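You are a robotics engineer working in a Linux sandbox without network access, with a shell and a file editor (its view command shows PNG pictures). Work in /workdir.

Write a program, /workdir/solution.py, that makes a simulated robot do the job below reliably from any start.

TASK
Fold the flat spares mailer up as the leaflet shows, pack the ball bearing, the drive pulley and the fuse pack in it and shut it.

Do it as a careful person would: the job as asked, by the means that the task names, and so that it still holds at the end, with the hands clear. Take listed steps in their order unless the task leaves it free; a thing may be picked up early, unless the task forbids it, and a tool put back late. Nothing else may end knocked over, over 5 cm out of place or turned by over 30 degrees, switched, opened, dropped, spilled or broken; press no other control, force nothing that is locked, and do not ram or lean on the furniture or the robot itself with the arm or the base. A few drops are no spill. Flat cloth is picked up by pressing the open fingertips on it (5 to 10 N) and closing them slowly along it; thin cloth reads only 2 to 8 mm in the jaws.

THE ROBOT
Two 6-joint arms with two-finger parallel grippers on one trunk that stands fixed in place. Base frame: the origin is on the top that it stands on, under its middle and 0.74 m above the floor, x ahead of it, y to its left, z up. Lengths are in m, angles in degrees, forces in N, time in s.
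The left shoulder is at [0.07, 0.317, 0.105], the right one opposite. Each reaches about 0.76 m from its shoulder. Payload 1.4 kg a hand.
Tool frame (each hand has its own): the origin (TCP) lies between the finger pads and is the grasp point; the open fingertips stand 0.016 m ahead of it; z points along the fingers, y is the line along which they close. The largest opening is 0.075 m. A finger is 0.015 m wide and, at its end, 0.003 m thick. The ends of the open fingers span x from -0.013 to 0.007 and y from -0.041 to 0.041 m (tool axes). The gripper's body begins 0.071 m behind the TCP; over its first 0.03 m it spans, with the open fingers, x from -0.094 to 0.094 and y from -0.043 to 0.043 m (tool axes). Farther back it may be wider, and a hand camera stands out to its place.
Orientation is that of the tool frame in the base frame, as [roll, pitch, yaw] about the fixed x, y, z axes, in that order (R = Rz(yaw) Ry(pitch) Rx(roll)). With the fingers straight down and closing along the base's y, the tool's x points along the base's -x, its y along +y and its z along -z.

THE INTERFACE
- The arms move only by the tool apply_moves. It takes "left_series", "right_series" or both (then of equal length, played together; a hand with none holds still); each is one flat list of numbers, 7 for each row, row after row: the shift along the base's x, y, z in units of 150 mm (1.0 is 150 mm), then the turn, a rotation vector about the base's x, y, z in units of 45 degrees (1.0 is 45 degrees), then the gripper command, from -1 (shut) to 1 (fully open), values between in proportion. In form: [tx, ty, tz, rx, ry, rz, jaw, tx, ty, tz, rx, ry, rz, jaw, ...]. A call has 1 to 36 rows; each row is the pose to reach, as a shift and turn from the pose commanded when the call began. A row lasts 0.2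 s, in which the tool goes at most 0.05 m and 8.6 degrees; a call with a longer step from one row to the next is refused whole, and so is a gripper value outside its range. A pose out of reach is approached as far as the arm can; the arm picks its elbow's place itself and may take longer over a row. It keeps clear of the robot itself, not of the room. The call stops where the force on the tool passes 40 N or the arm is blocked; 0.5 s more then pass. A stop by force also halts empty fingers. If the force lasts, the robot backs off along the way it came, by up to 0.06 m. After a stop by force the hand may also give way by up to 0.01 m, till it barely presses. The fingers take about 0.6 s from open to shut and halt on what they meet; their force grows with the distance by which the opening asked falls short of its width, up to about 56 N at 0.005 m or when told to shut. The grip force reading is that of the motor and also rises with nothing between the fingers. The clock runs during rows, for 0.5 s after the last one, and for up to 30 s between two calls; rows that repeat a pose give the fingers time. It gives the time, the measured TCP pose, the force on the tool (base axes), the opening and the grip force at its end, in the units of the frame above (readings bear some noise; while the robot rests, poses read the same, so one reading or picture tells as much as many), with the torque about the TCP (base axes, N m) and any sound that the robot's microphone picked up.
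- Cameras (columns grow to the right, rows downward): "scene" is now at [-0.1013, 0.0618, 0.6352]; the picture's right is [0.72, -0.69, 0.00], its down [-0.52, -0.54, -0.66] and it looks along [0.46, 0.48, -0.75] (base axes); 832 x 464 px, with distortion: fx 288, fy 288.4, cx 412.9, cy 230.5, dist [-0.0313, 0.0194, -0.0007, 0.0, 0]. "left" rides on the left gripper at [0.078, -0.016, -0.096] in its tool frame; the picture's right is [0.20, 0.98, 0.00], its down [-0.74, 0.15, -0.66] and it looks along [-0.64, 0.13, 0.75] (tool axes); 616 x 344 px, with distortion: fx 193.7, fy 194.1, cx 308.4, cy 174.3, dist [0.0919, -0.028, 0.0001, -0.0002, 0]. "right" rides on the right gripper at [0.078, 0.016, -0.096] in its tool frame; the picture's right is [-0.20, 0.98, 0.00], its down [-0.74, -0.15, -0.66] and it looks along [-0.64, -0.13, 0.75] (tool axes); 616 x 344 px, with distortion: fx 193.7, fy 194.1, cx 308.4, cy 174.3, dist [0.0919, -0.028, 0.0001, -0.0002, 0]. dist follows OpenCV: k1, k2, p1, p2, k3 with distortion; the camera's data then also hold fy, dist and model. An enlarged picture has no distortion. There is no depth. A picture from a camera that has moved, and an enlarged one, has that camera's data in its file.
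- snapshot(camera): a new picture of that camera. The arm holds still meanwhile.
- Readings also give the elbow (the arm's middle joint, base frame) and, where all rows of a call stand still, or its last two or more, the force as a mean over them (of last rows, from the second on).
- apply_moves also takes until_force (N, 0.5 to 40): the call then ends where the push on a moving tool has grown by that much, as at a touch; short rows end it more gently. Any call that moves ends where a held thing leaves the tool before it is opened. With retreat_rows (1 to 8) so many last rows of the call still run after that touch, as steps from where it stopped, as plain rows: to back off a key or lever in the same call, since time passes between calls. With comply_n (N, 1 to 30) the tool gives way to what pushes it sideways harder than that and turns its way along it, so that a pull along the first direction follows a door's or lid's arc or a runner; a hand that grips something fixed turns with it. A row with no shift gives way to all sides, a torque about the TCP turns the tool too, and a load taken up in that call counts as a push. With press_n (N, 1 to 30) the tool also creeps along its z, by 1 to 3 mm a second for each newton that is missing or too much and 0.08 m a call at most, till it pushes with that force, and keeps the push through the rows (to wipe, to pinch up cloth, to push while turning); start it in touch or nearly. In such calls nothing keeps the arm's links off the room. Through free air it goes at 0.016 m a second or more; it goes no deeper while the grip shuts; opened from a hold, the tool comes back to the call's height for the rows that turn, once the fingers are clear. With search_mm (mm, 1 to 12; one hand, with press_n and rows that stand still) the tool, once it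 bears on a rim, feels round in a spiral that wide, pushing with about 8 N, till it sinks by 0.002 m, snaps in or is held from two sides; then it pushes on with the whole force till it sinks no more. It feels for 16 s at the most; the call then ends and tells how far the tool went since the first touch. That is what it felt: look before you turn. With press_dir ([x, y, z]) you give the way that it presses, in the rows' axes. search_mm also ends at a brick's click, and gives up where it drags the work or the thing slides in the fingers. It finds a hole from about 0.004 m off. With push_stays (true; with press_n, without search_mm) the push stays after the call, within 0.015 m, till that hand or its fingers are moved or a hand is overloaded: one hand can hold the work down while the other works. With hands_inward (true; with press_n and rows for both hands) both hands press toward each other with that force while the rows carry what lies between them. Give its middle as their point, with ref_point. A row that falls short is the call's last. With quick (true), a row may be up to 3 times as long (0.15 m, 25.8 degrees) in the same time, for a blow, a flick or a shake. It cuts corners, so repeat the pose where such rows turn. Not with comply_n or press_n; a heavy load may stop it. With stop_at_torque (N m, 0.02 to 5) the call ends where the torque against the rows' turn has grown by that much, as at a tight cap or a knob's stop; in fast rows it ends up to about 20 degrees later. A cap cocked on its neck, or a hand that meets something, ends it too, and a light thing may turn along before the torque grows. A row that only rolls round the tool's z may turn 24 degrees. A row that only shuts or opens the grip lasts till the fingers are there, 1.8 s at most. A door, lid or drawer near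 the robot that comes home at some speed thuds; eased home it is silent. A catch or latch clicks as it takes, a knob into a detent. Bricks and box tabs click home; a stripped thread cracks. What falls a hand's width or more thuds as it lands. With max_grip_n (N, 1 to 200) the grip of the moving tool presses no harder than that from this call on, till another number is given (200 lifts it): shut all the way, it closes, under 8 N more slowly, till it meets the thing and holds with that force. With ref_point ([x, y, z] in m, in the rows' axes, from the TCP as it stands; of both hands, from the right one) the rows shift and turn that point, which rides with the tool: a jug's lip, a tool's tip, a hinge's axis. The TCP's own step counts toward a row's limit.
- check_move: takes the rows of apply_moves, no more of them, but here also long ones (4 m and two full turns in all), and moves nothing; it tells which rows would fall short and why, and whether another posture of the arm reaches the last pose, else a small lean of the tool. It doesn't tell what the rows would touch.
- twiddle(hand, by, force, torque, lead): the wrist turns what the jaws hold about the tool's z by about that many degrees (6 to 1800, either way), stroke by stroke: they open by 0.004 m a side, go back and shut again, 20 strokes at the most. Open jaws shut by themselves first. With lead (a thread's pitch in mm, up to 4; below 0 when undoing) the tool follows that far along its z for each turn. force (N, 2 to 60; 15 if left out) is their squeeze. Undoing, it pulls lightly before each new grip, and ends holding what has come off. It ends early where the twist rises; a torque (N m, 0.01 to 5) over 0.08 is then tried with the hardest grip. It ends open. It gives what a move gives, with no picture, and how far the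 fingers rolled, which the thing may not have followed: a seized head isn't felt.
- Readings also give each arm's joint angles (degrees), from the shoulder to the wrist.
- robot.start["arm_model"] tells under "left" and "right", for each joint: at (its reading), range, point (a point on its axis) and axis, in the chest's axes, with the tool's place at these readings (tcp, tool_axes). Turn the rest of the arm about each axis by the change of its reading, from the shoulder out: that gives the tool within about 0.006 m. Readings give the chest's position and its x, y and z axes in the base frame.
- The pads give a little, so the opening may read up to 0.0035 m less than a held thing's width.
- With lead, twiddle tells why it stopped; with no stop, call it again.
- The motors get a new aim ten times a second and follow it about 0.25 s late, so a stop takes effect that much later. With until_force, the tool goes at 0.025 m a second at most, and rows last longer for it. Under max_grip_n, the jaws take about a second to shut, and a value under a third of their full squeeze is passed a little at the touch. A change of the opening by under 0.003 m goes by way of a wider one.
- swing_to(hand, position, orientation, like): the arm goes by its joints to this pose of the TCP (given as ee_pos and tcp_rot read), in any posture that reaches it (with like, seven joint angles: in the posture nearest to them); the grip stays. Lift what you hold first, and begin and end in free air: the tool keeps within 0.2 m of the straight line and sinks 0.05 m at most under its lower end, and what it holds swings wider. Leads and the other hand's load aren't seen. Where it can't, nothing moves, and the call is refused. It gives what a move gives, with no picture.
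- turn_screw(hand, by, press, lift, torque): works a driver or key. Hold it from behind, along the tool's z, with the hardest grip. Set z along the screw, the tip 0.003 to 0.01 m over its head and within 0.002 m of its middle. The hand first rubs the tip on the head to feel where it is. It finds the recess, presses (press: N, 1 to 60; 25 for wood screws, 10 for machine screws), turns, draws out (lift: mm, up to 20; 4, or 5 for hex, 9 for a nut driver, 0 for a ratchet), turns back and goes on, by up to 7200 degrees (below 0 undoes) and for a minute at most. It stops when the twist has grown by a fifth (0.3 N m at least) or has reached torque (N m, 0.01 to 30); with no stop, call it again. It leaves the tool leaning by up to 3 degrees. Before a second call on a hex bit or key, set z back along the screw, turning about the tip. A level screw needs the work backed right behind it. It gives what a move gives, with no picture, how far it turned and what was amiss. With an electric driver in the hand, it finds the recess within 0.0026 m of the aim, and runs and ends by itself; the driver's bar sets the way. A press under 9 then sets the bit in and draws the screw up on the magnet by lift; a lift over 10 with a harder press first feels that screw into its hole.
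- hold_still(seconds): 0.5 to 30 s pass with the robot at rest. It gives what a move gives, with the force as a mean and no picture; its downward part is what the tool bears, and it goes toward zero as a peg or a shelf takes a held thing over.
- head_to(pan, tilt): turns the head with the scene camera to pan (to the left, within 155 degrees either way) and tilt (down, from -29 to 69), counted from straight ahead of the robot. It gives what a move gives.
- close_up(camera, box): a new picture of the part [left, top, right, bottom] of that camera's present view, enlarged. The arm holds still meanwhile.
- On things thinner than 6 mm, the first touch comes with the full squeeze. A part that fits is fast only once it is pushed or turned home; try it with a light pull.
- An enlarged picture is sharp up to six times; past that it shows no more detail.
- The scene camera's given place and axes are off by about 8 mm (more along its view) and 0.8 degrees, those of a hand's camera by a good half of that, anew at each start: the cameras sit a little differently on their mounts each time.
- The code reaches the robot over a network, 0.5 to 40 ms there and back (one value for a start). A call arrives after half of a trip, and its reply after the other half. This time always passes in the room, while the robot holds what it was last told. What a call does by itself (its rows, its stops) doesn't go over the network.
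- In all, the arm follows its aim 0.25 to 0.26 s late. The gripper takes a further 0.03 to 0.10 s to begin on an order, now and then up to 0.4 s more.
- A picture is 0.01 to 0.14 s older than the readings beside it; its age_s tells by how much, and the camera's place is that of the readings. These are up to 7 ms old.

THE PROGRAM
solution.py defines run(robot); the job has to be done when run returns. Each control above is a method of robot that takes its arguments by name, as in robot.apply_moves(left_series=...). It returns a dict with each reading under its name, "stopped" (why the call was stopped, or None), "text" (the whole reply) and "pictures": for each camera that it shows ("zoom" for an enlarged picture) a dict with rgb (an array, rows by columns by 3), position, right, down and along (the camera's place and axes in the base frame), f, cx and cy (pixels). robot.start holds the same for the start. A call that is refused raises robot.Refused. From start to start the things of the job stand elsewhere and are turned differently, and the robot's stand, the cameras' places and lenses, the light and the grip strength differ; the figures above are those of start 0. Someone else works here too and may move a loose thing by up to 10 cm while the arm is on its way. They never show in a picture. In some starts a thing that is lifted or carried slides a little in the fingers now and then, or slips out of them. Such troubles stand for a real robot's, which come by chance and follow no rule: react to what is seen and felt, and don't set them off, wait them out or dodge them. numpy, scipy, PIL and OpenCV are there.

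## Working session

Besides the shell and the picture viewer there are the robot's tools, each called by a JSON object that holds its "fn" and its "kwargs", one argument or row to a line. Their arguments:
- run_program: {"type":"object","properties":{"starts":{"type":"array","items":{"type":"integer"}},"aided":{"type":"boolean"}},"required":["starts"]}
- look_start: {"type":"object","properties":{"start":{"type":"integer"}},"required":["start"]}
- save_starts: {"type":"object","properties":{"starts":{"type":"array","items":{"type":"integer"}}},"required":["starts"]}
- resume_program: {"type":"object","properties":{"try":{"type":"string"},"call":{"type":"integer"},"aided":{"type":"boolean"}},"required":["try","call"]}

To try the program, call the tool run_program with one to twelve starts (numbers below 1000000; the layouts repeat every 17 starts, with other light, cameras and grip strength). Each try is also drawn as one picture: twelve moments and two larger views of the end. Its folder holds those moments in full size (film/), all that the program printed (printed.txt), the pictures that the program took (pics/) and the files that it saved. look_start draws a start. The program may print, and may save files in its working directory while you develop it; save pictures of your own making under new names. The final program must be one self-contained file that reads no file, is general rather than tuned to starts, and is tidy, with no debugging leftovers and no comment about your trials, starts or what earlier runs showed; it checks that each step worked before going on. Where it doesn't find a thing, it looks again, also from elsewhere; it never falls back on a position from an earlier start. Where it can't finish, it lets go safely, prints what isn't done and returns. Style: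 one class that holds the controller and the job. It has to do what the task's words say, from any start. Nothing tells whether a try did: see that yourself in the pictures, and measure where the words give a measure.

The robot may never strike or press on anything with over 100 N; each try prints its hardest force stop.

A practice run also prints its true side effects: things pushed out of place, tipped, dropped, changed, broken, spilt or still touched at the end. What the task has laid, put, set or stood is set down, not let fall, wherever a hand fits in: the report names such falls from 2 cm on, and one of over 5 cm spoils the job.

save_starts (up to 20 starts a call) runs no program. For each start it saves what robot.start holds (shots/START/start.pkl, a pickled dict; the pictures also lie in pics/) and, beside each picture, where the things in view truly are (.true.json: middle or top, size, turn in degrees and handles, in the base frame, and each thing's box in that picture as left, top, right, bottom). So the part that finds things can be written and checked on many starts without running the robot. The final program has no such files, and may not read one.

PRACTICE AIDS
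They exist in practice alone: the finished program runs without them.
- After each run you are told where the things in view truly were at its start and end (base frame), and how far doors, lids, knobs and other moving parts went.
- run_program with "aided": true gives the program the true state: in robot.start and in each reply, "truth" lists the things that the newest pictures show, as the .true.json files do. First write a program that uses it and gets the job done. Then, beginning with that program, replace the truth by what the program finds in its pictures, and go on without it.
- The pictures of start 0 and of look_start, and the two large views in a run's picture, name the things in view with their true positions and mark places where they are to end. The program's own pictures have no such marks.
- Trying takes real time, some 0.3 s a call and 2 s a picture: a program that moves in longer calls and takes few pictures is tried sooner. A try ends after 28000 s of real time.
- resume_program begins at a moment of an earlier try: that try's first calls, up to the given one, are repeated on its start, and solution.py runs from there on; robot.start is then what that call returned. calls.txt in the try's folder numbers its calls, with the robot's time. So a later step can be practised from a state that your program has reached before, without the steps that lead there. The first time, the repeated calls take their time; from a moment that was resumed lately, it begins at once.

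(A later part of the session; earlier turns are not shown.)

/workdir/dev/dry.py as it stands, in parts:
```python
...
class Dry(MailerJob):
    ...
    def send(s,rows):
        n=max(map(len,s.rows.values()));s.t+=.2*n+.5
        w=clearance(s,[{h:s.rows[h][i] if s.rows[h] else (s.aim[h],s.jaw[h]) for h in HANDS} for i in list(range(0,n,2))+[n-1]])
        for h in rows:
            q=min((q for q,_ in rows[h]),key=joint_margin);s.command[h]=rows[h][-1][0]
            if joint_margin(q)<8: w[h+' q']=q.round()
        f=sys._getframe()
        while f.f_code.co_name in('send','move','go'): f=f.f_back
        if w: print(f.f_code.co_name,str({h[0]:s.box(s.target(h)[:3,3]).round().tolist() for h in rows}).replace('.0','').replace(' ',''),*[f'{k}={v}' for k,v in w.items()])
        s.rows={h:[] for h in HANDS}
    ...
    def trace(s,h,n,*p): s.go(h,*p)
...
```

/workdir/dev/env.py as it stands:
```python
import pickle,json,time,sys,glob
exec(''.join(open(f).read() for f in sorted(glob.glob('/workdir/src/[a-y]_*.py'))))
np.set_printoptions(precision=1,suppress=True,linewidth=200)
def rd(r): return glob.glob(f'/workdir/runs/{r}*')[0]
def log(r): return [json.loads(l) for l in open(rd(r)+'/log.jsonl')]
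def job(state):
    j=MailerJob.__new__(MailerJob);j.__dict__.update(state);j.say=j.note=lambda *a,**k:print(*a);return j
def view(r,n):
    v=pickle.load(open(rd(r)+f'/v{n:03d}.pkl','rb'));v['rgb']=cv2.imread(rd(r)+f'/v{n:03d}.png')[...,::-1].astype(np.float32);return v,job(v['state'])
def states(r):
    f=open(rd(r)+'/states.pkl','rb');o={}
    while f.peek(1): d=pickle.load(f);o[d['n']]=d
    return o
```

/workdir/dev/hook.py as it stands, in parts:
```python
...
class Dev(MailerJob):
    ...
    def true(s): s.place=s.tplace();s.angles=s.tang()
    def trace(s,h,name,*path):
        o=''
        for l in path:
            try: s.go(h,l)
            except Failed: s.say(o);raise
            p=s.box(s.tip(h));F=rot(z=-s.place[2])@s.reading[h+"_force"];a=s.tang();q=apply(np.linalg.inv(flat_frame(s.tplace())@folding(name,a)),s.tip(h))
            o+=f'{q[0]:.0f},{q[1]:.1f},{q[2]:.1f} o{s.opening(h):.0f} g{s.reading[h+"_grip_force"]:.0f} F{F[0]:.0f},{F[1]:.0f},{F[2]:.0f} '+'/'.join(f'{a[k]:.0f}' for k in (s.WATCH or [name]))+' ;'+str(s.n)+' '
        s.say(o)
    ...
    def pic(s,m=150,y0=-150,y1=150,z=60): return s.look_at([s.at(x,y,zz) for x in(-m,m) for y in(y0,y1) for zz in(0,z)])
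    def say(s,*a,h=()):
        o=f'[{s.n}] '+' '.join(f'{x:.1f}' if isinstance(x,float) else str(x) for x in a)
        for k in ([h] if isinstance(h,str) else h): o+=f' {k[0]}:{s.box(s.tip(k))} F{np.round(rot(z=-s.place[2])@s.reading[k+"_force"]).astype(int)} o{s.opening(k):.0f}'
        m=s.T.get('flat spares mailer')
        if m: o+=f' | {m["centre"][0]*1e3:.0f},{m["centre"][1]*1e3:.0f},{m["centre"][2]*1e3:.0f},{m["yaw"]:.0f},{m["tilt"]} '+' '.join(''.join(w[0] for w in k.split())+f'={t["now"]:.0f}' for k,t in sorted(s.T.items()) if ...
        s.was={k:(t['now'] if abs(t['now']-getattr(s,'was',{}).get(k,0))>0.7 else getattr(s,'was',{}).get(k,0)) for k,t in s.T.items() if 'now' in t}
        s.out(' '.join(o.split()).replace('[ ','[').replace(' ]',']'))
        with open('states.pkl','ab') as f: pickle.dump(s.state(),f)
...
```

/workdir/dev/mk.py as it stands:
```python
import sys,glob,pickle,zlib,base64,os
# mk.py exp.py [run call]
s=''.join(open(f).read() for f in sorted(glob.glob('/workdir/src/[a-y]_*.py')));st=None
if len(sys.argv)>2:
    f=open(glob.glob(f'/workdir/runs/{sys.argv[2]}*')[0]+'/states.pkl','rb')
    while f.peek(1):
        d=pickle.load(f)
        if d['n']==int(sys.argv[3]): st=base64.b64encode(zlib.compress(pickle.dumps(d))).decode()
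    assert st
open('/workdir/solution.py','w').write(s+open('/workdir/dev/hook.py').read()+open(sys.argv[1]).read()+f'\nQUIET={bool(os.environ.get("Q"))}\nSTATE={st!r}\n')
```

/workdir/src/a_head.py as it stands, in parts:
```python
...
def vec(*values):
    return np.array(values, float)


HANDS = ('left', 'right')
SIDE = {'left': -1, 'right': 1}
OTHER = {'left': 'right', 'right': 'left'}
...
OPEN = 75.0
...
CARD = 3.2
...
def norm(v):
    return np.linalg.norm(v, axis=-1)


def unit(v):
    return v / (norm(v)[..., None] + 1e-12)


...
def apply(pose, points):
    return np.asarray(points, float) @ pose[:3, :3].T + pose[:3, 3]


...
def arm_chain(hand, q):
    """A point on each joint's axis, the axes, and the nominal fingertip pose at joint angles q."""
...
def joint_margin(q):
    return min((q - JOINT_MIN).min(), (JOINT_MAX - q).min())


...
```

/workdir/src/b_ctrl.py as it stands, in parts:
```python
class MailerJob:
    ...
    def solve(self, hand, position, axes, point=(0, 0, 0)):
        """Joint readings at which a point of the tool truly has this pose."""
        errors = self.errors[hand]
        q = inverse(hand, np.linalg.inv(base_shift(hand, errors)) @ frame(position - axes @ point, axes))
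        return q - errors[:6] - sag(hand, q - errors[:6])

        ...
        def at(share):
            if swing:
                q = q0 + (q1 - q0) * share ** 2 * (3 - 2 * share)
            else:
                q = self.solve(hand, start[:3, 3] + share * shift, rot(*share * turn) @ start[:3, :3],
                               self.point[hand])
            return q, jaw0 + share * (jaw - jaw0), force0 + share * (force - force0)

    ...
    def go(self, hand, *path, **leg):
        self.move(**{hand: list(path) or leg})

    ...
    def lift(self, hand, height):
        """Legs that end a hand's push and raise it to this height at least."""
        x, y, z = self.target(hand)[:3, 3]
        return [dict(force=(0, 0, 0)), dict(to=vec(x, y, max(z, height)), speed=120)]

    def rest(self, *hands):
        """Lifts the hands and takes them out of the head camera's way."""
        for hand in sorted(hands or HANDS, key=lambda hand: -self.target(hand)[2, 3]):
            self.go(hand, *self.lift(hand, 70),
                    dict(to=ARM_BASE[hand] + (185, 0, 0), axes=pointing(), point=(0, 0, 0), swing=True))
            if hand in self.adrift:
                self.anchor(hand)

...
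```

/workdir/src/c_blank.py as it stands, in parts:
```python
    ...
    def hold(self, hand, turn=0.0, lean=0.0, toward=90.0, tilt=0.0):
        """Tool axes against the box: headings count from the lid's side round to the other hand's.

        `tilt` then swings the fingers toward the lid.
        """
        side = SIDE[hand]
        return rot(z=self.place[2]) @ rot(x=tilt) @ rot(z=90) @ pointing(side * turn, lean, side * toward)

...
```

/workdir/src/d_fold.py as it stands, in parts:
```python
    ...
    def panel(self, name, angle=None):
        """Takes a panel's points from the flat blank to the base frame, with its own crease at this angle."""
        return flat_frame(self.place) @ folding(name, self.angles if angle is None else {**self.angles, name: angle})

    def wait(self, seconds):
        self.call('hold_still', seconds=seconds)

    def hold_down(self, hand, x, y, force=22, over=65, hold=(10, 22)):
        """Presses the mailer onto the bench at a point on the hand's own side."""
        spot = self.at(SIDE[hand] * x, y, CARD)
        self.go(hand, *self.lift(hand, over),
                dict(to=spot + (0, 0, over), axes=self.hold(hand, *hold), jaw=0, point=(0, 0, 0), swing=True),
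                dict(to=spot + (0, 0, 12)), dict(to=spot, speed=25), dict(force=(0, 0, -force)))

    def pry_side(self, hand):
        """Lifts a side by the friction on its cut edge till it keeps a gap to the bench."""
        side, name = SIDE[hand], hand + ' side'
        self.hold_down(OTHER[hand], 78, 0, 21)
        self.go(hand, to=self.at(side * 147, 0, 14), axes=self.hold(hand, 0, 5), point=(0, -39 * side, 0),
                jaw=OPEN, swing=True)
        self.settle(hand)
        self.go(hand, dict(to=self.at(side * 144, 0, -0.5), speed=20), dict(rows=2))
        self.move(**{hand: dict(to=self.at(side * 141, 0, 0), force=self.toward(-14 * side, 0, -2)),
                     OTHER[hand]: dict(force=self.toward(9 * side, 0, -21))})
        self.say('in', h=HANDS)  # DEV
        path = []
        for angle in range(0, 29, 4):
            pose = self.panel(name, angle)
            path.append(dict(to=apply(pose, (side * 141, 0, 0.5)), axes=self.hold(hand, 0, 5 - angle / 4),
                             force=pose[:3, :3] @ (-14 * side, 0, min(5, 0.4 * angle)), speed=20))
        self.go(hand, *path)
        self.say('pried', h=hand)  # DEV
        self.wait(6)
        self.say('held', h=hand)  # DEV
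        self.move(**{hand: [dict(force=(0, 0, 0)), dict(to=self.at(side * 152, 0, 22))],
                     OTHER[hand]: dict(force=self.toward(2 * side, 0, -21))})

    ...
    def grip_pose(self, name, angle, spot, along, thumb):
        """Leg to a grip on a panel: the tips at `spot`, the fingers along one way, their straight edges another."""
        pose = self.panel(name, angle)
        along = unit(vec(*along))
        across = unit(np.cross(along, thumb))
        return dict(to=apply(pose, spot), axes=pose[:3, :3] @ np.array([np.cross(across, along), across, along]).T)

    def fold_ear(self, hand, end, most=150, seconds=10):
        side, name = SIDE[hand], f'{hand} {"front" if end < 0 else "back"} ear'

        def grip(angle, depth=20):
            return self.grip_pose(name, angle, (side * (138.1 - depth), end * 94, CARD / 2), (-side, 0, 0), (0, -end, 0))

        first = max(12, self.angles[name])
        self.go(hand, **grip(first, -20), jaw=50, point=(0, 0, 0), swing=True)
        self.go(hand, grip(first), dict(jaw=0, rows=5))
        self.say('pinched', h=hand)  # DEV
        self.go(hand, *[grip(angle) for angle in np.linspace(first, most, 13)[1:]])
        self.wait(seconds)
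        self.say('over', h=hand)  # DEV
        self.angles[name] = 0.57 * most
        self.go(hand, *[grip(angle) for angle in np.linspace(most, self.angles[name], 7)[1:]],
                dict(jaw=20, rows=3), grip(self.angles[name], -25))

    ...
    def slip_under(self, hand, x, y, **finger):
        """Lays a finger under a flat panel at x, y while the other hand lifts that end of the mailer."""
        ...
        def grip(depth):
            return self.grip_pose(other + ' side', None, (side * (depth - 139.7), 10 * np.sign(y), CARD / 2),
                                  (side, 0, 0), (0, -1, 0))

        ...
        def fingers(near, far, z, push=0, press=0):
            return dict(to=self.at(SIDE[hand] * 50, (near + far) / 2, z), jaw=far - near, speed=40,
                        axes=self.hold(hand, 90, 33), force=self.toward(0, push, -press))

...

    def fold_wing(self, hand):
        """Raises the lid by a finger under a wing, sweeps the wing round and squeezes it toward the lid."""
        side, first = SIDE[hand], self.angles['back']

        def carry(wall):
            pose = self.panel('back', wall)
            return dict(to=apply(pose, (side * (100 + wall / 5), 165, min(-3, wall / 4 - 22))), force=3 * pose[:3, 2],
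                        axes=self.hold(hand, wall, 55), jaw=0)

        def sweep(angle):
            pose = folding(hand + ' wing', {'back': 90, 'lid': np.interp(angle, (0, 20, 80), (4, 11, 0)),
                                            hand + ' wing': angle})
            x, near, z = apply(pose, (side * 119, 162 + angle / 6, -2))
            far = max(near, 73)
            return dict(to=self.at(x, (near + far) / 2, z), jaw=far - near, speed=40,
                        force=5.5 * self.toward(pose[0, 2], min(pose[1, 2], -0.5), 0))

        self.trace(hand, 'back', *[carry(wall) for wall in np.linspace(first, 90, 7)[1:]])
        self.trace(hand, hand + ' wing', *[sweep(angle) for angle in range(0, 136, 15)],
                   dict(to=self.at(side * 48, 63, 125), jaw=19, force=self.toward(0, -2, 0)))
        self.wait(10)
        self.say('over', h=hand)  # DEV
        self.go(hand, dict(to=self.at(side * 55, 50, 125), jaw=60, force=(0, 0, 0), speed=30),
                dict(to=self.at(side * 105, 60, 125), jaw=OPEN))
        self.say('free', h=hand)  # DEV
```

View /workdir/view/a.png

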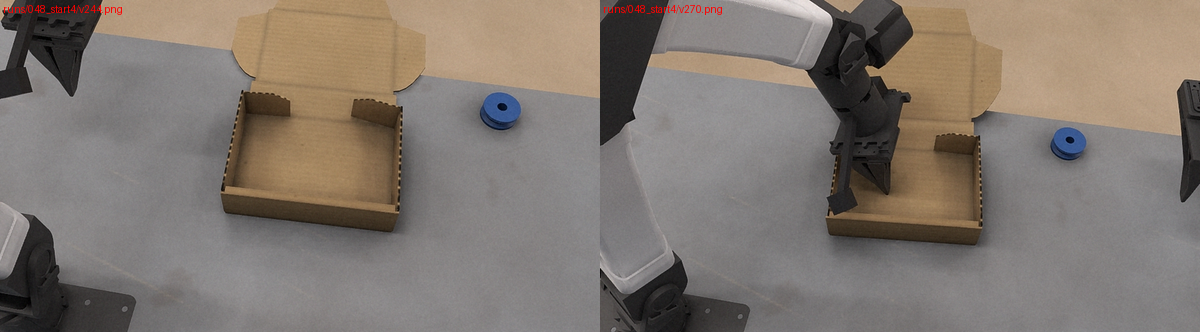

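```bash
cd /workdir; python3 - <<'E'
p='/workdir/src/d_fold.py';s=open(p).read()
s=s.replace("most=150, seconds=10):","most=158, seconds=10):").replace("def grip(angle, depth=20):\n            return self.grip_pose(name, angle, (side * (138.1 - depth), end * 94,","def grip(angle, depth=15):\n            return self.grip_pose(name, angle, (side * (138.1 - depth), end * 100,")
s=s.replace("0.57 * most","0.6 * most")
open(p,'w').write(s)
E
cat > dev/x.py <<'E'
def main(s):
    s.WATCH=('back','lid','right wing')
    s.hold_down(L,58,-10,10);s.fold_ear('right',1);s.rest();s.true();s.say()
    s.slip_under('right',100,168,axes=s.hold('right',0,55),jaw=0);s.true()
    s.hold_down(L,20,0,22);s.true();s.say()
    s.fold_wing('right');s.rest('right');s.pic(y1=250);s.say()
E
sed -i 's/ o{s.opening(h):.0f} g{s.reading\[h+"_grip_force"\]:.0f} F{F/ F{F/' dev/hook.py
python3 dev/dry.py dev/x.py 048 244 && python3 dev/mk.py dev/x.py 048 244
```

```text
hold_down {'l':[-58,-10,3]} lf:ls=1
fold_ear {'r':[59,73,69]} lf:ls=1 right q=[ 48.  43.  54.  83.   2. -33.]
fold_ear {'r':[59,73,34]} Lbody-Rf+=6 Lbody-Rbody=2 lf:ls=1 Larm-Rarm=11 rf:rbe=1
fold_ear {'r':[79,34,33]} Lbody-Rf+=8 Lbody-Rf-=6 Lbody-Rbody=2 Larm-Rarm=2 lf:ls=1 rf:rbe=1
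fold_ear {'r':[58,63,74]} lf:ls=1 Lbody-Rbody=3 Larm-Rarm=3 Lbody-Rf-=7 rf:rbe=1 Lbody-Rf+=12 Larm-Rbody=17 right q=[ 49.  38.  61.  82.   2. -47.]
rest {'r':[341,-29,105]} Larm-Rbody=17 lf:ls=1 right q=[ 49.  38.  61.  82.   2. -47.]
rest {'l':[-258,-3,105]} lf:ls=1
slip_under {'l':[-92,10,60],'r':[144,168,6]} lf:ls=1
slip_under {'l':[-93,10,75]} lf:ls=1
dry time 79
```

{"fn": "resume_program", "kwargs": {
  "try": "048_start4",
  "call": 244,
  "aided": true
}}

```text
start 4: the program ran to its end; ended at 608 s after 4 calls; force stops 0; side effects: kit box is still touched; kit box right back ear is still touched; kit box left side is still touched; picture: runs/049_start4/film.png
truly, at the start (base frame, m): flat spares mailer middle [0.258, 0.089, 0.002], turned -12.0 degrees; ball bearing middle [0.223, 0.487, 0.009], turned 112.0 degrees; flat spares mailer inside top [0.258, 0.09, 0.003], turned -12.0 degrees; drive pulley middle [0.384, -0.153, 0.009], turned -179.0 degrees; fuse pack middle [0.193, 0.609, 0.009], turned 1.0 degrees; flat spares mailer right lid wing middle [0.398, 0.248, 0.002], turned to 0.0 degrees (shut 90.0, open 0.0); flat spares mailer lid flap middle [0.312, 0.348, 0.002], turned to 0.0 degrees (shut 90.0, open 0.0); flat spares mailer lid middle [0.295, 0.266, 0.002], turned to -0.0 degrees (shut 90.0, open 0.0); flat spares mailer right back ear middle [0.39, 0.156, 0.002], turned to 0.0 degrees (shut 90.0, open 0.0); flat spares mailer back wall middle [0.277, 0.18, 0.002], turned to -0.0 degrees (shut 90.0, open 0.0); flat spares mailer left lid wing middle [0.193, 0.29, 0.002], turned to 0.0 degrees (shut 90.0, open 0.0); flat spares mailer right side middle [0.371, 0.065, 0.002], turned to 0.0 degrees (shut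 90.0, open 0.0); flat spares mailer left back ear middle [0.164, 0.203, 0.002], turned to 0.0 degrees (shut 90.0, open 0.0); flat spares mailer right front ear middle [0.352, -0.028, 0.002], turned to -0.0 degrees (shut 90.0, open 0.0); flat spares mailer inner wall middle [0.228, -0.056, 0.002], turned to 0.0 degrees (shut 90.0, open 0.0); flat spares mailer left side middle [0.145, 0.112, 0.002], turned to 0.0 degrees (shut 90.0, open 0.0)
truly, at the end (base frame, m): flat spares mailer middle [0.279, 0.046, 0.002], turned -86.0 degrees; flat spares mailer inside top [0.281, 0.047, 0.003], turned -86.0 degrees; drive pulley middle [0.39, -0.168, 0.009], turned -171.0 degrees; fuse pack middle [0.193, 0.609, 0.009], turned 1.0 degrees; flat spares mailer right back ear middle [0.346, -0.014, 0.026], turned to 97.4 degrees (shut 90.0, open 0.0); flat spares mailer left side middle [0.272, 0.138, 0.026], turned to 88.7 degrees (shut 90.0, open 0.0); flat spares mailer right side middle [0.286, -0.045, 0.026], turned to 88.6 degrees (shut 90.0, open 0.0); flat spares mailer inner wall middle [0.217, 0.042, 0.027], turned to 94.6 degrees (shut 90.0, open 0.0); flat spares mailer front wall middle [0.21, 0.041, 0.026], turned to 89.4 degrees (shut 90.0, open 0.0); flat spares mailer left back ear middle [0.341, 0.116, 0.026], turned to 88.2 degrees (shut 90.0, open 0.0); flat spares mailer back wall middle [0.372, 0.053, 0.002], turned to 0.1 degrees (shut 90.0, open 0.0); flat spares mailer wall top middle [0.213, 0.042, 0.05], turned to 84.5 degrees (shut 90.0, open 0.0); flat spares mailer right front ear middle [0.218, -0.021, 0.026], turned to 89.7 degrees (shut 90.0, open 0.0); flat spares mailer right lid wing middle [0.471, -0.044, 0.002], turned to 0.2 degrees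 (shut 90.0, open 0.0); flat spares mailer lid middle [0.46, 0.06, 0.002], turned to -0.1 degrees (shut 90.0, open 0.0); flat spares mailer left lid wing middle [0.455, 0.165, 0.002], turned to 0.9 degrees (shut 90.0, open 0.0)
truly, parts that move: flat spares mailer right lid wing turns from 90 (shut) to 0 (open) degrees: 0 at the start, 0 to 0.2 on the way, 0.2 at the end; flat spares mailer lid flap turns from 90 (shut) to 0 (open) degrees: 0 at the start, 0 to 0 on the way, 0 at the end; flat spares mailer lid turns from 90 (shut) to 0 (open) degrees: -0 at the start, -0.2 to -0 on the way, -0.1 at the end; flat spares mailer right back ear turns from 90 (shut) to 0 (open) degrees: 0 at the start, 0 to 97.4 on the way, 97.4 at the end; flat spares mailer back wall turns from 90 (shut) to 0 (open) degrees: -0 at the start, -0.1 to 0.6 on the way, 0.1 at the end; flat spares mailer left lid wing turns from 90 (shut) to 0 (open) degrees: 0 at the start, 0 to 0.9 on the way, 0.9 at the end; flat spares mailer right side turns from 90 (shut) to 0 (open) degrees: 0 at the start, 0 to 89.1 on the way, 88.6 at the end; flat spares mailer left back ear turns from 90 (shut) to 0 (open) degrees: 0 at the start, 0 to 88.2 on the way, 88.2 at the end
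[247] pinched r:[60.7 71. 35.1] F[-3 5 2] o2 | 277,44,5,-87,2 llw=1
  >>248 right hand out of reach, approached as far as the arm can: row 9 (row 9: the arm would meet the other arm; short by 0.003 m and 4.0 degrees)
  >>248 the right forearm leant on something, up to 12 N
[248] FAILED a hand fell short of its path l:[-54.4 -12.7 2.2] F[2 0 15] o0 r:[56.4 64. 30.1] F[-8 10 2] o2 | 279,46,2,-86,0 rbe=97
FAILED 248 a hand fell short of its path
[248] end t= 608.5 | 279,46,2,-86,0
```

```bash
cd /workdir; sed -i 's/s.hold_down(L,58,-10,10)/s.hold_down(L,80,100,10,hold=(90,40))/' dev/x.py
python3 dev/dry.py dev/x.py 048 244 && python3 dev/mk.py dev/x.py 048 244
```

```text
hold_down {'l':[-80,100,3]} lf:back=1
fold_ear {'r':[59,73,69]} lf:back=1 right q=[ 48.  43.  54.  83.   2. -33.]
fold_ear {'r':[59,73,34]} lf:back=1 rf:rbe=1
fold_ear {'r':[79,34,33]} lf:back=1 rf:rbe=1
fold_ear {'r':[58,63,74]} lf:back=1 rf:rbe=1 right q=[ 49.  38.  61.  82.   2. -47.]
rest {'r':[341,-29,105]} lf:back=1 right q=[ 49.  38.  61.  82.   2. -47.]
rest {'l':[-258,-3,105]} lf:back=1
slip_under {'l':[-92,10,60],'r':[144,168,6]} lf:ls=1
slip_under {'l':[-93,10,75]} lf:ls=1
dry time 83
```

{"fn": "resume_program", "kwargs": {
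  "try": "048_start4",
  "call": 244,
  "aided": true
}}

```text
start 4: the program ran to its end; ended at 695 s after 34 calls; force stops 0; side effects: kit box is still touched; picture: runs/050_start4/film.png
truly, at the start (base frame, m): flat spares mailer middle [0.258, 0.089, 0.002], turned -12.0 degrees; ball bearing middle [0.223, 0.487, 0.009], turned 112.0 degrees; flat spares mailer inside top [0.258, 0.09, 0.003], turned -12.0 degrees; drive pulley middle [0.384, -0.153, 0.009], turned -179.0 degrees; fuse pack middle [0.193, 0.609, 0.009], turned 1.0 degrees; flat spares mailer right lid wing middle [0.398, 0.248, 0.002], turned to 0.0 degrees (shut 90.0, open 0.0); flat spares mailer lid flap middle [0.312, 0.348, 0.002], turned to 0.0 degrees (shut 90.0, open 0.0); flat spares mailer lid middle [0.295, 0.266, 0.002], turned to -0.0 degrees (shut 90.0, open 0.0); flat spares mailer right back ear middle [0.39, 0.156, 0.002], turned to 0.0 degrees (shut 90.0, open 0.0); flat spares mailer back wall middle [0.277, 0.18, 0.002], turned to -0.0 degrees (shut 90.0, open 0.0); flat spares mailer left lid wing middle [0.193, 0.29, 0.002], turned to 0.0 degrees (shut 90.0, open 0.0); flat spares mailer right side middle [0.371, 0.065, 0.002], turned to 0.0 degrees (shut 90.0, open 0.0); flat spares mailer left back ear middle [0.164, 0.203, 0.002], turned to 0.0 degrees (shut 90.0, open 0.0); flat spares mailer right front ear middle [0.352, -0.028, 0.002], turned to -0.0 degrees (shut 90.0, open 0.0); flat spares mailer inner wall middle [0.228, -0.056, 0.002], turned to 0.0 degrees (shut 90.0, open 0.0); flat spares mailer left side middle [0.145, 0.112, 0.002], turned to 0.0 degrees (shut 90.0, open 0.0)
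truly, at the end (base frame, m): flat spares mailer middle [0.281, 0.045, 0.001], turned -83.0 degrees; ball bearing middle [0.223, 0.487, 0.009], turned 112.0 degrees; flat spares mailer inside top [0.282, 0.046, 0.003], turned -83.0 degrees; drive pulley middle [0.39, -0.168, 0.009], turned -171.0 degrees; fuse pack middle [0.193, 0.609, 0.009], turned 1.0 degrees; flat spares mailer left side middle [0.27, 0.136, 0.026], turned to 91.5 degrees (shut 90.0, open 0.0); flat spares mailer inner wall middle [0.219, 0.038, 0.027], turned to 94.6 degrees (shut 90.0, open 0.0); flat spares mailer left front ear middle [0.208, 0.099, 0.025], turned to 89.6 degrees (shut 90.0, open 0.0); flat spares mailer front wall middle [0.212, 0.037, 0.026], turned to 89.4 degrees (shut 90.0, open 0.0); flat spares mailer wall top middle [0.215, 0.037, 0.05], turned to 84.5 degrees (shut 90.0, open 0.0); flat spares mailer left back ear middle [0.339, 0.117, 0.025], turned to 88.7 degrees (shut 90.0, open 0.0); flat spares mailer back wall middle [0.372, 0.056, 0.008], turned to 16.5 degrees (shut 90.0, open 0.0); flat spares mailer right front ear middle [0.223, -0.025, 0.026], turned to 89.6 degrees (shut 90.0, open 0.0); flat spares mailer right back ear middle [0.352, -0.011, 0.026], turned to 94.3 degrees (shut 90.0, open 0.0); flat spares mailer right side middle [0.292, -0.046, 0.026], turned to 89.2 degrees (shut 90.0, open 0.0); flat spares mailer lid middle [0.457, 0.067, 0.031], turned to -1.9 degrees (shut 90.0, open 0.0)
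truly, parts that move: flat spares mailer right lid wing turns from 90 (shut) to 0 (open) degrees: 0 at the start, 0 to 24.1 on the way, 7.4 at the end; flat spares mailer lid flap turns from 90 (shut) to 0 (open) degrees: 0 at the start, 0 to 0 on the way, 0 at the end; flat spares mailer lid turns from 90 (shut) to 0 (open) degrees: -0 at the start, -1.9 to 12 on the way, -1.9 at the end; flat spares mailer right back ear turns from 90 (shut) to 0 (open) degrees: 0 at the start, 0 to 157.6 on the way, 94.3 at the end; flat spares mailer back wall turns from 90 (shut) to 0 (open) degrees: -0 at the start, -1 to 61.9 on the way, 16.5 at the end; flat spares mailer left lid wing turns from 90 (shut) to 0 (open) degrees: 0 at the start, 0 to 0.5 on the way, 0.5 at the end; flat spares mailer right side turns from 90 (shut) to 0 (open) degrees: 0 at the start, 0 to 89.4 on the way, 89.2 at the end; flat spares mailer left back ear turns from 90 (shut) to 0 (open) degrees: 0 at the start, 0 to 88.7 on the way, 88.7 at the end
[247] pinched r:[56.7 73.4 34.8] F[-1 2 2] o2 | 277,43,2,-87,1
[249] over r:[78.4 32.8 33.8] F[-5 3 2] o2 | 278,43,3,-87,1 bw=1 rbe=158
[252] | 278,42,2,-87,0 bw=-0 rbe=94
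[254] lifted l:[-92.4 9.4 58.6] F[-2 1 -5] o2 r:[143.7 169.3 8.4] F[1 0 3] o0 | 280,43,33,-87,6 bw=-1
[256] down l:[-92.6 12.2 73.8] F[1 0 -3] o25 r:[100.9 169. 3.2] F[1 6 -1] o0 | 281,44,8,-84,4 bw=1 ls=92 l=1 rlw=2
[257] | 281,44,1,-84,0 bw=7 l=3 rlw=4
[263] 115,157.4,-2.6 F3,-11,-1 15/8/7 ;258 117,156.5,-0.5 F4,11,-2 26/9/7 ;259 120,154.0,2.4 F4,9,-2 42/9/7 ;260 122,152.5,5.1 F2,9,-2 58/9/7 ;261 121,150.8,16.2 F1,13,-3 62/12/24 ;262 122,85.8,87.5 F0,7,1 16/-2/7 ;263 | 281,45,1,-83,0 bw=16 l=-2 rlw=7
[274] 134,65.5,80.0 F1,4,-1 16/-2/7 ;264 131,56.9,86.7 F0,6,1 16/-2/7 ;265 124,54.5,93.3 F1,5,2 16/-2/7 ;266 118,58.0,98.1 F1,6,0 16/-2/7 ;267 109,62.9,104.5 F1,4,-1 16/-2/7 ;268 100,68.9,114.9 F0,4,-2 16/-2/7 ;269 93,67.2,118.9 F1,-2,-3 16/-2/7 ;270 84,65.0,123.5 F2,-5,-2 16/-2/7 ;271 76,66.2,127.3 F2,-7,-3 16/-2/7 ;272 72,70.0,127.5 F3,-6,-2 16/-2/7 ;273 64,81.1,126.2 F3,-7,-2 16/-2/7 ;274 | 281,45,1,-83,0
[275] over r:[46.4 51.3 123.6] F[2 -5 -2] o18 | 281,45,1,-83,0
[276] free r:[105.6 61.6 125.7] F[-1 -8 -3] o75 | 281,45,1,-83,0
[278] | 281,45,1,-83,0
[278] end t= 695.1 | 281,45,1,-83,0
```

```bash
cd /workdir
cat > dev/t.py <<'E'
exec(open('/workdir/dev/env.py').read())
j=job(states('050')[252]);j.errors={h:np.zeros(18) for h in HANDS};j.angles.update(back=45,lid=0)
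def marg(h,legs):
    m=99
    for l in legs:
        q=j.solve(h,l['to'],l['axes']);pv,_,P=arm_chain(h,q)
        m=min(m,joint_margin(q),(min(norm(pv[4][:2]),norm(pv[3][:2]))-120)/3,(150-q[2])/1.5)
    return m
def wing(h,w):
    s=SIDE[w];return marg(h,[j.grip_pose(w+' wing',a,(s*121,224-d,1.6),(0,-1,0),(-s,0,0)) for a,d in((12,-15),(12,15),(50,15),(90,-15),(120,15),(156,15))])
def flap(h):
    return max(marg(h,[j.grip_pose('flap',a,(s*(73-d),277,1.6),(-s,0,0),(0,-1,0)) for a,d in((12,-15),(12,15),(60,-15),(110,15))]) for s in(1,-1))
for c in((280,0),(280,80),(320,40),(320,120),(280,160),(320,200)):
    print(c)
    for lid in range(-180,1,15):
        j.place=vec(*c,lid-90);v=[wing('right','left'),wing('right','right'),wing('left','left'),wing('left','right'),flap('right'),flap('left')]
        print(f' {lid}:'+','.join(f'{x:.0f}' if x>-8 else '.' for x in v),end='')
    print()
E
python3 dev/t.py
```

```text
(280, 0)
 -180:.,.,.,.,.,. -165:.,.,.,.,.,. -150:-0,.,.,.,.,. -135:2,.,.,.,.,. -120:2,2,.,.,.,. -105:-4,-0,.,.,.,. -90:.,.,.,.,.,. -75:.,.,.,.,.,. -60:.,.,.,.,.,. -45:.,.,.,.,.,. -30:.,.,.,.,.,. -15:.,.,.,.,0,. 0:.,.,.,.,2,2
(280, 80)
 -180:.,.,.,.,.,. -165:.,.,.,.,.,. -150:.,.,.,.,.,. -135:2,.,.,.,.,. -120:5,.,.,.,.,. -105:9,2,.,.,.,. -90:-6,1,.,.,.,. -75:.,.,.,.,.,. -60:.,.,.,.,.,. -45:.,.,.,.,.,. -30:.,.,.,.,-6,. -15:.,.,.,.,4,. 0:.,.,.,.,12,.
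(320, 40)
 -180:.,.,.,.,.,. -165:.,.,.,.,.,. -150:0,.,.,.,.,. -135:4,.,.,.,.,. -120:5,3,.,.,.,. -105:6,0,.,.,.,. -90:.,.,.,.,.,. -75:.,.,.,.,.,. -60:.,.,.,.,.,. -45:.,.,.,.,.,. -30:.,.,.,.,-3,. -15:.,.,.,.,8,. 0:.,.,.,.,6,.
(320, 120)
 -180:.,.,.,.,.,. -165:.,.,.,.,.,. -150:.,.,.,.,.,. -135:6,.,.,.,.,. -120:9,.,.,.,.,. -105:14,5,.,.,.,. -90:-1,4,.,.,.,. -75:.,.,.,.,.,. -60:.,.,.,.,.,. -45:.,.,.,.,-6,. -30:.,.,.,.,2,. -15:.,.,.,.,12,. 0:.,.,.,.,15,.
(280, 160)
 -180:.,.,.,.,.,. -165:.,.,.,.,.,. -150:.,.,.,.,.,. -135:-4,.,.,.,.,. -120:11,.,.,.,.,. -105:13,.,.,.,.,. -90:10,5,.,.,.,. -75:.,.,.,.,.,. -60:.,.,.,.,.,. -45:.,.,.,.,-7,. -30:.,.,.,.,0,. -15:.,.,.,.,10,. 0:.,.,.,.,21,.
(320, 200)
 -180:.,.,.,.,.,. -165:.,.,.,.,.,. -150:.,.,.,.,-3,. -135:5,.,.,.,.,. -120:17,.,.,.,.,. -105:21,.,.,.,.,. -90:11,10,.,.,.,. -75:.,.,.,.,-7,. -60:.,.,.,.,-7,. -45:.,.,.,.,1,. -30:.,.,.,.,9,. -15:.,.,.,.,20,. 0:.,.,.,.,23,.
```

```bash
cd /workdir; cat > dev/t.py <<'E'
exec(open('/workdir/dev/env.py').read())
j=job(states('050')[252]);j.errors={h:np.zeros(18) for h in HANDS}
def ok(h,l):
    q=j.solve(h,l['to'],l['axes']);return joint_margin(q)>8 and q[2]>40
for c in((265,40),(265,0),(235,20)):
  for b in(35,48):
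    j.place=vec(*c,-90);j.angles.update(back=b,lid=0);print(c,b,end=' ')
    for g in(70,85,100):
        o=[]
        for w in HANDS:
            for h in(w,OTHER[w]):
                s=SIDE[w];A=[a for a in range(0,161,5) if ok(h,j.grip_pose(w+' wing',a,(s*113,190,1.6),(-s*np.sin(np.radians(g)),-np.cos(np.radians(g)),0),(0,-1,0)))]
                o.append(f'{A[0]}-{A[-1]}' if A else '.')
        print(f'| g{g}',*o,end=' ')
    print()
E
python3 dev/t.py
```

```text
(265, 40) 35 | g70 20-105 120-160 10-95 100-160 | g85 10-120 100-160 10-110 85-160 | g100 15-130 90-160 10-120 75-160 
(265, 40) 48 | g70 15-115 105-160 0-105 85-160 | g85 10-125 90-160 5-115 75-160 | g100 15-130 85-160 10-120 70-160 
(265, 0) 35 | g70 15-100 110-160 15-100 110-160 | g85 10-115 95-160 10-115 95-160 | g100 10-125 85-160 10-125 85-160 
(265, 0) 48 | g70 10-110 95-160 10-110 95-160 | g85 10-120 85-160 10-120 85-160 | g100 10-125 75-160 10-125 75-160 
(235, 20) 35 | g70 15-105 105-160 10-100 100-160 | g85 10-115 95-160 10-110 85-160 | g100 10-125 85-160 10-120 75-160 
(235, 20) 48 | g70 10-115 95-160 5-110 85-160 | g85 10-120 85-160 10-115 80-160 | g100 15-125 80-160 15-120 75-160 
```

```bash
cd /workdir
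python3 - <<'E'
p='/workdir/src/d_fold.py';s=open(p).read()
a=s.index("    def fold_wing(")
s=s[:a]+'''    def fork(self, hand, x, y, wall):
        """Leg that carries the lid at this angle of the back wall on the lower of the open fingers."""
        pose = self.panel('back', wall)
        return dict(to=apply(pose, (SIDE[hand] * x, y, min(-1, (wall - 90) / 5.5))), force=wall / 45 * pose[:3, 2],
                    axes=self.hold(hand, wall, 55), jaw=OPEN, point=(0, -39 * SIDE[hand], 0))

    def raise_back(self, hand):
        self.trace(hand, 'back', *[self.fork(hand, 102, 194, wall) for wall in range(15, 96, 16)])
        self.wait(8)
        self.go(hand, *[dict(self.fork(hand, 102, 194, wall), force=(0, 0, 0)) for wall in (80, 65, 50, 42)],
                dict(self.fork(hand, 140, 194, 42), force=(0, 0, 0)))
        self.angles['back'] = 50.0

    def pinch_fold(self, hand, name, spot, along, thumb, first, most, seconds, last=None):
        """Pinches a panel at `spot`, bends it too far, and lets go where it stays."""
        def grip(angle, out=0):
            return self.grip_pose(name, angle, vec(*spot, CARD / 2) - out * unit(vec(*along)), along, thumb)

        rest = 0.59 * most
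        last = max(rest, first)
        self.go(hand, **grip(first, 38), jaw=55, point=(0, 0, 0), swing=True)
        self.go(hand, grip(first), dict(jaw=0, rows=5))
        self.say('pinched', h=hand)  # DEV
        self.go(hand, *[grip(angle) for angle in np.linspace(first, most, 13)[1:]])
        self.wait(seconds)
        self.say('over', h=hand)  # DEV
        self.go(hand, *[grip(angle) for angle in np.linspace(most, last, 7)[1:]], dict(jaw=20, rows=3), grip(last, 38))
        self.angles[name] = rest

    def fold_wing(self, hand, wing):
        side = SIDE[wing]
        self.pinch_fold(hand, wing + ' wing', (side * 112, 196), (-side, 0.15, 0), (0, -1, 0),
                        *((17, 118, 5) if hand == wing else (90, 152, 12)))


'''
open(p,'w').write(s)
E
cat > dev/x.py <<'E'
def main(s):
    s.WATCH=('back','lid','right wing');R='right'
    s.hold_down(R,80,100,10,hold=(90,40));s.fold_ear(L,1);s.rest();s.true();s.say()
    s.slip_under(R,102,194,axes=s.hold(R,0,55),jaw=OPEN,point=(0,-39,0));s.true()
    s.hold_down(L,45,-5,20,hold=(30,30));s.true();s.say()
    s.raise_back(R);s.true();s.say()
    s.fold_wing(R,R);s.rest();s.pic(y1=250);s.true();s.say()
    s.hold_down(R,55,-40,14,hold=(90,30));s.fold_wing(L,L);s.true();s.say()
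    s.fold_wing(L,R);s.go(L,to=s.at(-90,110,150),axes=s.hold(L,0,35,0),swing=True);s.rest();s.true();s.say()
    s.hold_down(L,55,-40,14,hold=(90,30));s.go(R,to=s.at(90,100,150),axes=s.hold(R,0,35,0),swing=True);s.fold_wing(R,L);s.true();s.say()
E
python3 dev/dry.py dev/x.py 050 252 && python3 dev/mk.py dev/x.py 050 252
```

```text
hold_down {'r':[80,100,3]} rf:back=1
fold_ear {'l':[-58,67,69]} rf:back=1
fold_ear {'l':[-58,67,34]} rf:back=1 lf:lbe=1
fold_ear {'l':[-79,34,33]} lf:lbe=1 rf:back=1 left q=[-44.   2. 119.  54.  -3. 110.]
fold_ear {'l':[-59,63,74]} rf:back=1 lf:lbe=1
rest {'l':[-259,-2,105]} rf:back=1
rest {'r':[340,-32,105]} rf:back=1
slip_under {'l':[-92,10,60],'r':[146,194,6]} lf:ls=1
slip_under {'l':[-93,10,75]} lf:ls=1
hold_down {'l':[-45,-5,3]} lf:ls=1
trace {'r':[102,61,126]} lf:ls=1
raise_back {'r':[140,169,77]} lf:ls=1
pinch_fold {'r':[147,133,106]} lf:ls=1
pinch_fold {'r':[111,145,104]} lf:ls=1 rf:rw=1
pinch_fold {'r':[75,134,113]} lf:ls=1 Lbody-Rbody=7 Larm-Rarm=1
pinch_fold {'r':[109,102,132]} Lbody-Rbody=7 Larm-Rarm=14 lf:ls=1
rest {'r':[340,-32,105]} lf:ls=1
rest {'l':[-259,-2,105]} lf:ls=1
hold_down {'r':[55,-40,3]} rf:inner=0
pinch_fold {'l':[-147,133,106]} rf:inner=0 left q=[ 15.   6. 140. -26. -84.  -6.]
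pinch_fold {'l':[-111,145,104]} rf:inner=0 lf:lw=1 left q=[ 12.   7. 142. -34. -80. -12.]
pinch_fold {'l':[-75,134,113]} rf:inner=0 Larm-Rarm=1 Lcam-Rbody=14
pinch_fold {'l':[-109,102,132]} Larm-Rarm=3 rf:inner=0
pinch_fold {'l':[87,99,135]} rf:inner=0 Lf--Rarm=14 Lbody-Rarm=1 Lcam-Rf+=16 Lcam-Rf-=7 Lcam-Rbody=1 Lcam-Rarm=1 Larm-Rarm=0 Lf+-Rarm=4 Lbody-Rbody=10 Lcam-Rcam=3
pinch_fold {'l':[87,131,115]} Lf+-Rarm=13 Lbody-Rbody=10 Lbody-Rarm=0 Lcam-Rbody=1 Lcam-Rcam=11 Lcam-Rarm=1 Larm-Rarm=1 rf:inner=0 Lcam-Rf-=9 lf:rw=1
pinch_fold {'l':[65,142,106]} Lbody-Rarm=2 Lcam-Rf+=15 Lcam-Rf-=1 Lcam-Rbody=1 Lcam-Rarm=1 Larm-Rarm=1 rf:inner=0 lb:lid=7
pinch_fold {'l':[87,99,135]} rf:inner=0 Lcam-Rbody=1 Lbody-Rarm=1 Lcam-Rf-=1 Lcam-Rf+=15 Lcam-Rarm=1 Larm-Rarm=0 lf:rw=1 Lbody-Rbody=10 Lf+-Rarm=5 Lf--Rarm=14 Lcam-Rcam=3
main {'l':[-90,110,150]} Lf+-Rarm=7 Lf--Rarm=12 Lbody-Rbody=14 Lbody-Rarm=1 Lcam-Rbody=2 Lcam-Rcam=10 Lcam-Rarm=2 Larm-Rarm=2 rf:inner=0 Lcam-Rf-=15
rest {'l':[-259,-2,105]} rf:inner=0
rest {'r':[340,-32,105]} rf:inner=0
hold_down {'l':[-55,-40,3]} lf:inner=0
main {'r':[90,100,150]} lf:inner=0
pinch_fold {'r':[-87,99,135]} lf:inner=0 Larm-Rbody=1 Lf+-Rcam=18 Lbody-Rcam=2 Larm-Rf+=8 Larm-Rcam=1 Larm-Rarm=1 Lbody-Rbody=10 Lcam-Rcam=2 Larm-Rf-=3
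pinch_fold {'r':[-87,131,115]} Lbody-Rbody=10 Lbody-Rcam=1 Lcam-Rcam=6 Larm-Rf-=11 Larm-Rbody=1 Larm-Rcam=1 Larm-Rarm=2 lf:inner=0 Lf+-Rcam=10 rf:lw=1
pinch_fold {'r':[-65,142,106]} Lf+-Rcam=1 Lbody-Rcam=0 Larm-Rbody=2 Larm-Rcam=1 Larm-Rarm=3 lf:inner=0 Lf--Rcam=15 rb:lid=8
pinch_fold {'r':[-87,99,135]} lf:inner=0 Lbody-Rcam=0 Lf+-Rcam=1 Larm-Rbody=1 Lf--Rcam=15 Larm-Rcam=1 Larm-Rarm=1 rf:lw=1 Lbody-Rbody=10 Lcam-Rcam=2 Larm-Rf+=12 Larm-Rf-=3
dry time 197
```

```bash
cd /workdir; python3 - <<'E'
p='/workdir/src/d_fold.py';s=open(p).read()
a=s.index("    def hold_down(");b=s.index("    def pry_side(")
s=s[:a]+'''    def hold_down(self, hand, x, y, force=22, hold=(10, 22), z=CARD, point=(0, 0, 0)):
        """Presses the mailer onto the bench at a point on the hand's own side."""
        spot = self.at(SIDE[hand] * x, y, z)
        self.go(hand, *self.lift(hand, 70),
                dict(to=vec(*spot[:2], 70), axes=self.hold(hand, *hold), jaw=0, point=point, swing=True),
                dict(to=spot + (0, 0, 12)), dict(to=spot, speed=25), dict(force=(0, 0, -force)))

    def hold_wall(self, hand, y=-15, force=10):
        """Holds the mailer down by a finger laid across the top of a side, clear of the other hand's work."""
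        self.hold_down(hand, 92, y, force, hold=(0, 63), z=50, point=(0, -6 * SIDE[hand], -14))

'''+s[b:]
s=s.replace("(17, 118, 5)","(24, 118, 5)")
open(p,'w').write(s)
s=open('/workdir/dev/x.py').read()
s=s.replace("s.hold_down(L,45,-5,20,hold=(30,30))","s.hold_wall(L,-5,15)").replace("s.hold_down(R,55,-40,14,hold=(90,30))","s.hold_wall(R)").replace("s.hold_down(L,55,-40,14,hold=(90,30))","s.hold_wall(L)")
open('/workdir/dev/x.py','w').write(s)
s=open('/workdir/dev/dry.py').read()
s=s.replace("        if w: print(","        old=getattr(s,'old',{});s.old=dict(w);w={k:v for k,v in w.items() if k not in old or ' q' in k or v<old[k]-2}\n        if w: print(")
open('/workdir/dev/dry.py','w').write(s)
E
python3 dev/dry.py dev/x.py 050 252 | cut -c1-170 | tail -n +5 && python3 dev/mk.py dev/x.py 050 252
```

```text
slip_under {'l':[-93,10,75]} lf:ls=1
pinch_fold {'r':[110,143,105]} rf:rw=1
hold_down {'r':[92,-15,50]} rf:rs=2
pinch_fold {'l':[-110,143,105]} lf:lw=0
pinch_fold {'l':[87,99,135]} Lf--Rbody=10 Lcam-Rf+=15 Lcam-Rbody=12
pinch_fold {'l':[87,131,115]} Lf--Rbody=6 Lcam-Rf+=2 Lbody-Rbody=15 Lcam-Rf-=14 lf:rw=1
pinch_fold {'l':[65,142,106]} lb:lid=7
pinch_fold {'l':[87,99,135]} Lbody-Rbody=15 Lcam-Rf-=14 Lcam-Rbody=12 Lf--Rbody=15 lf:rw=1
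hold_down {'l':[-92,-15,50]} lf:ls=2
pinch_fold {'r':[-87,99,135]} Lf--Rcam=16 Lbody-Rf+=11 Lbody-Rcam=13
pinch_fold {'r':[-87,131,115]} Lf--Rcam=1 Lbody-Rf+=7 Lf+-Rcam=15 Lbody-Rbody=17 rf:lw=1
pinch_fold {'r':[-65,142,106]} rb:lid=8
pinch_fold {'r':[-87,99,135]} Lf--Rcam=1 Lf+-Rcam=15 Lbody-Rbody=17 Lbody-Rcam=13 Lbody-Rf+=16 rf:lw=1
dry time 190
```

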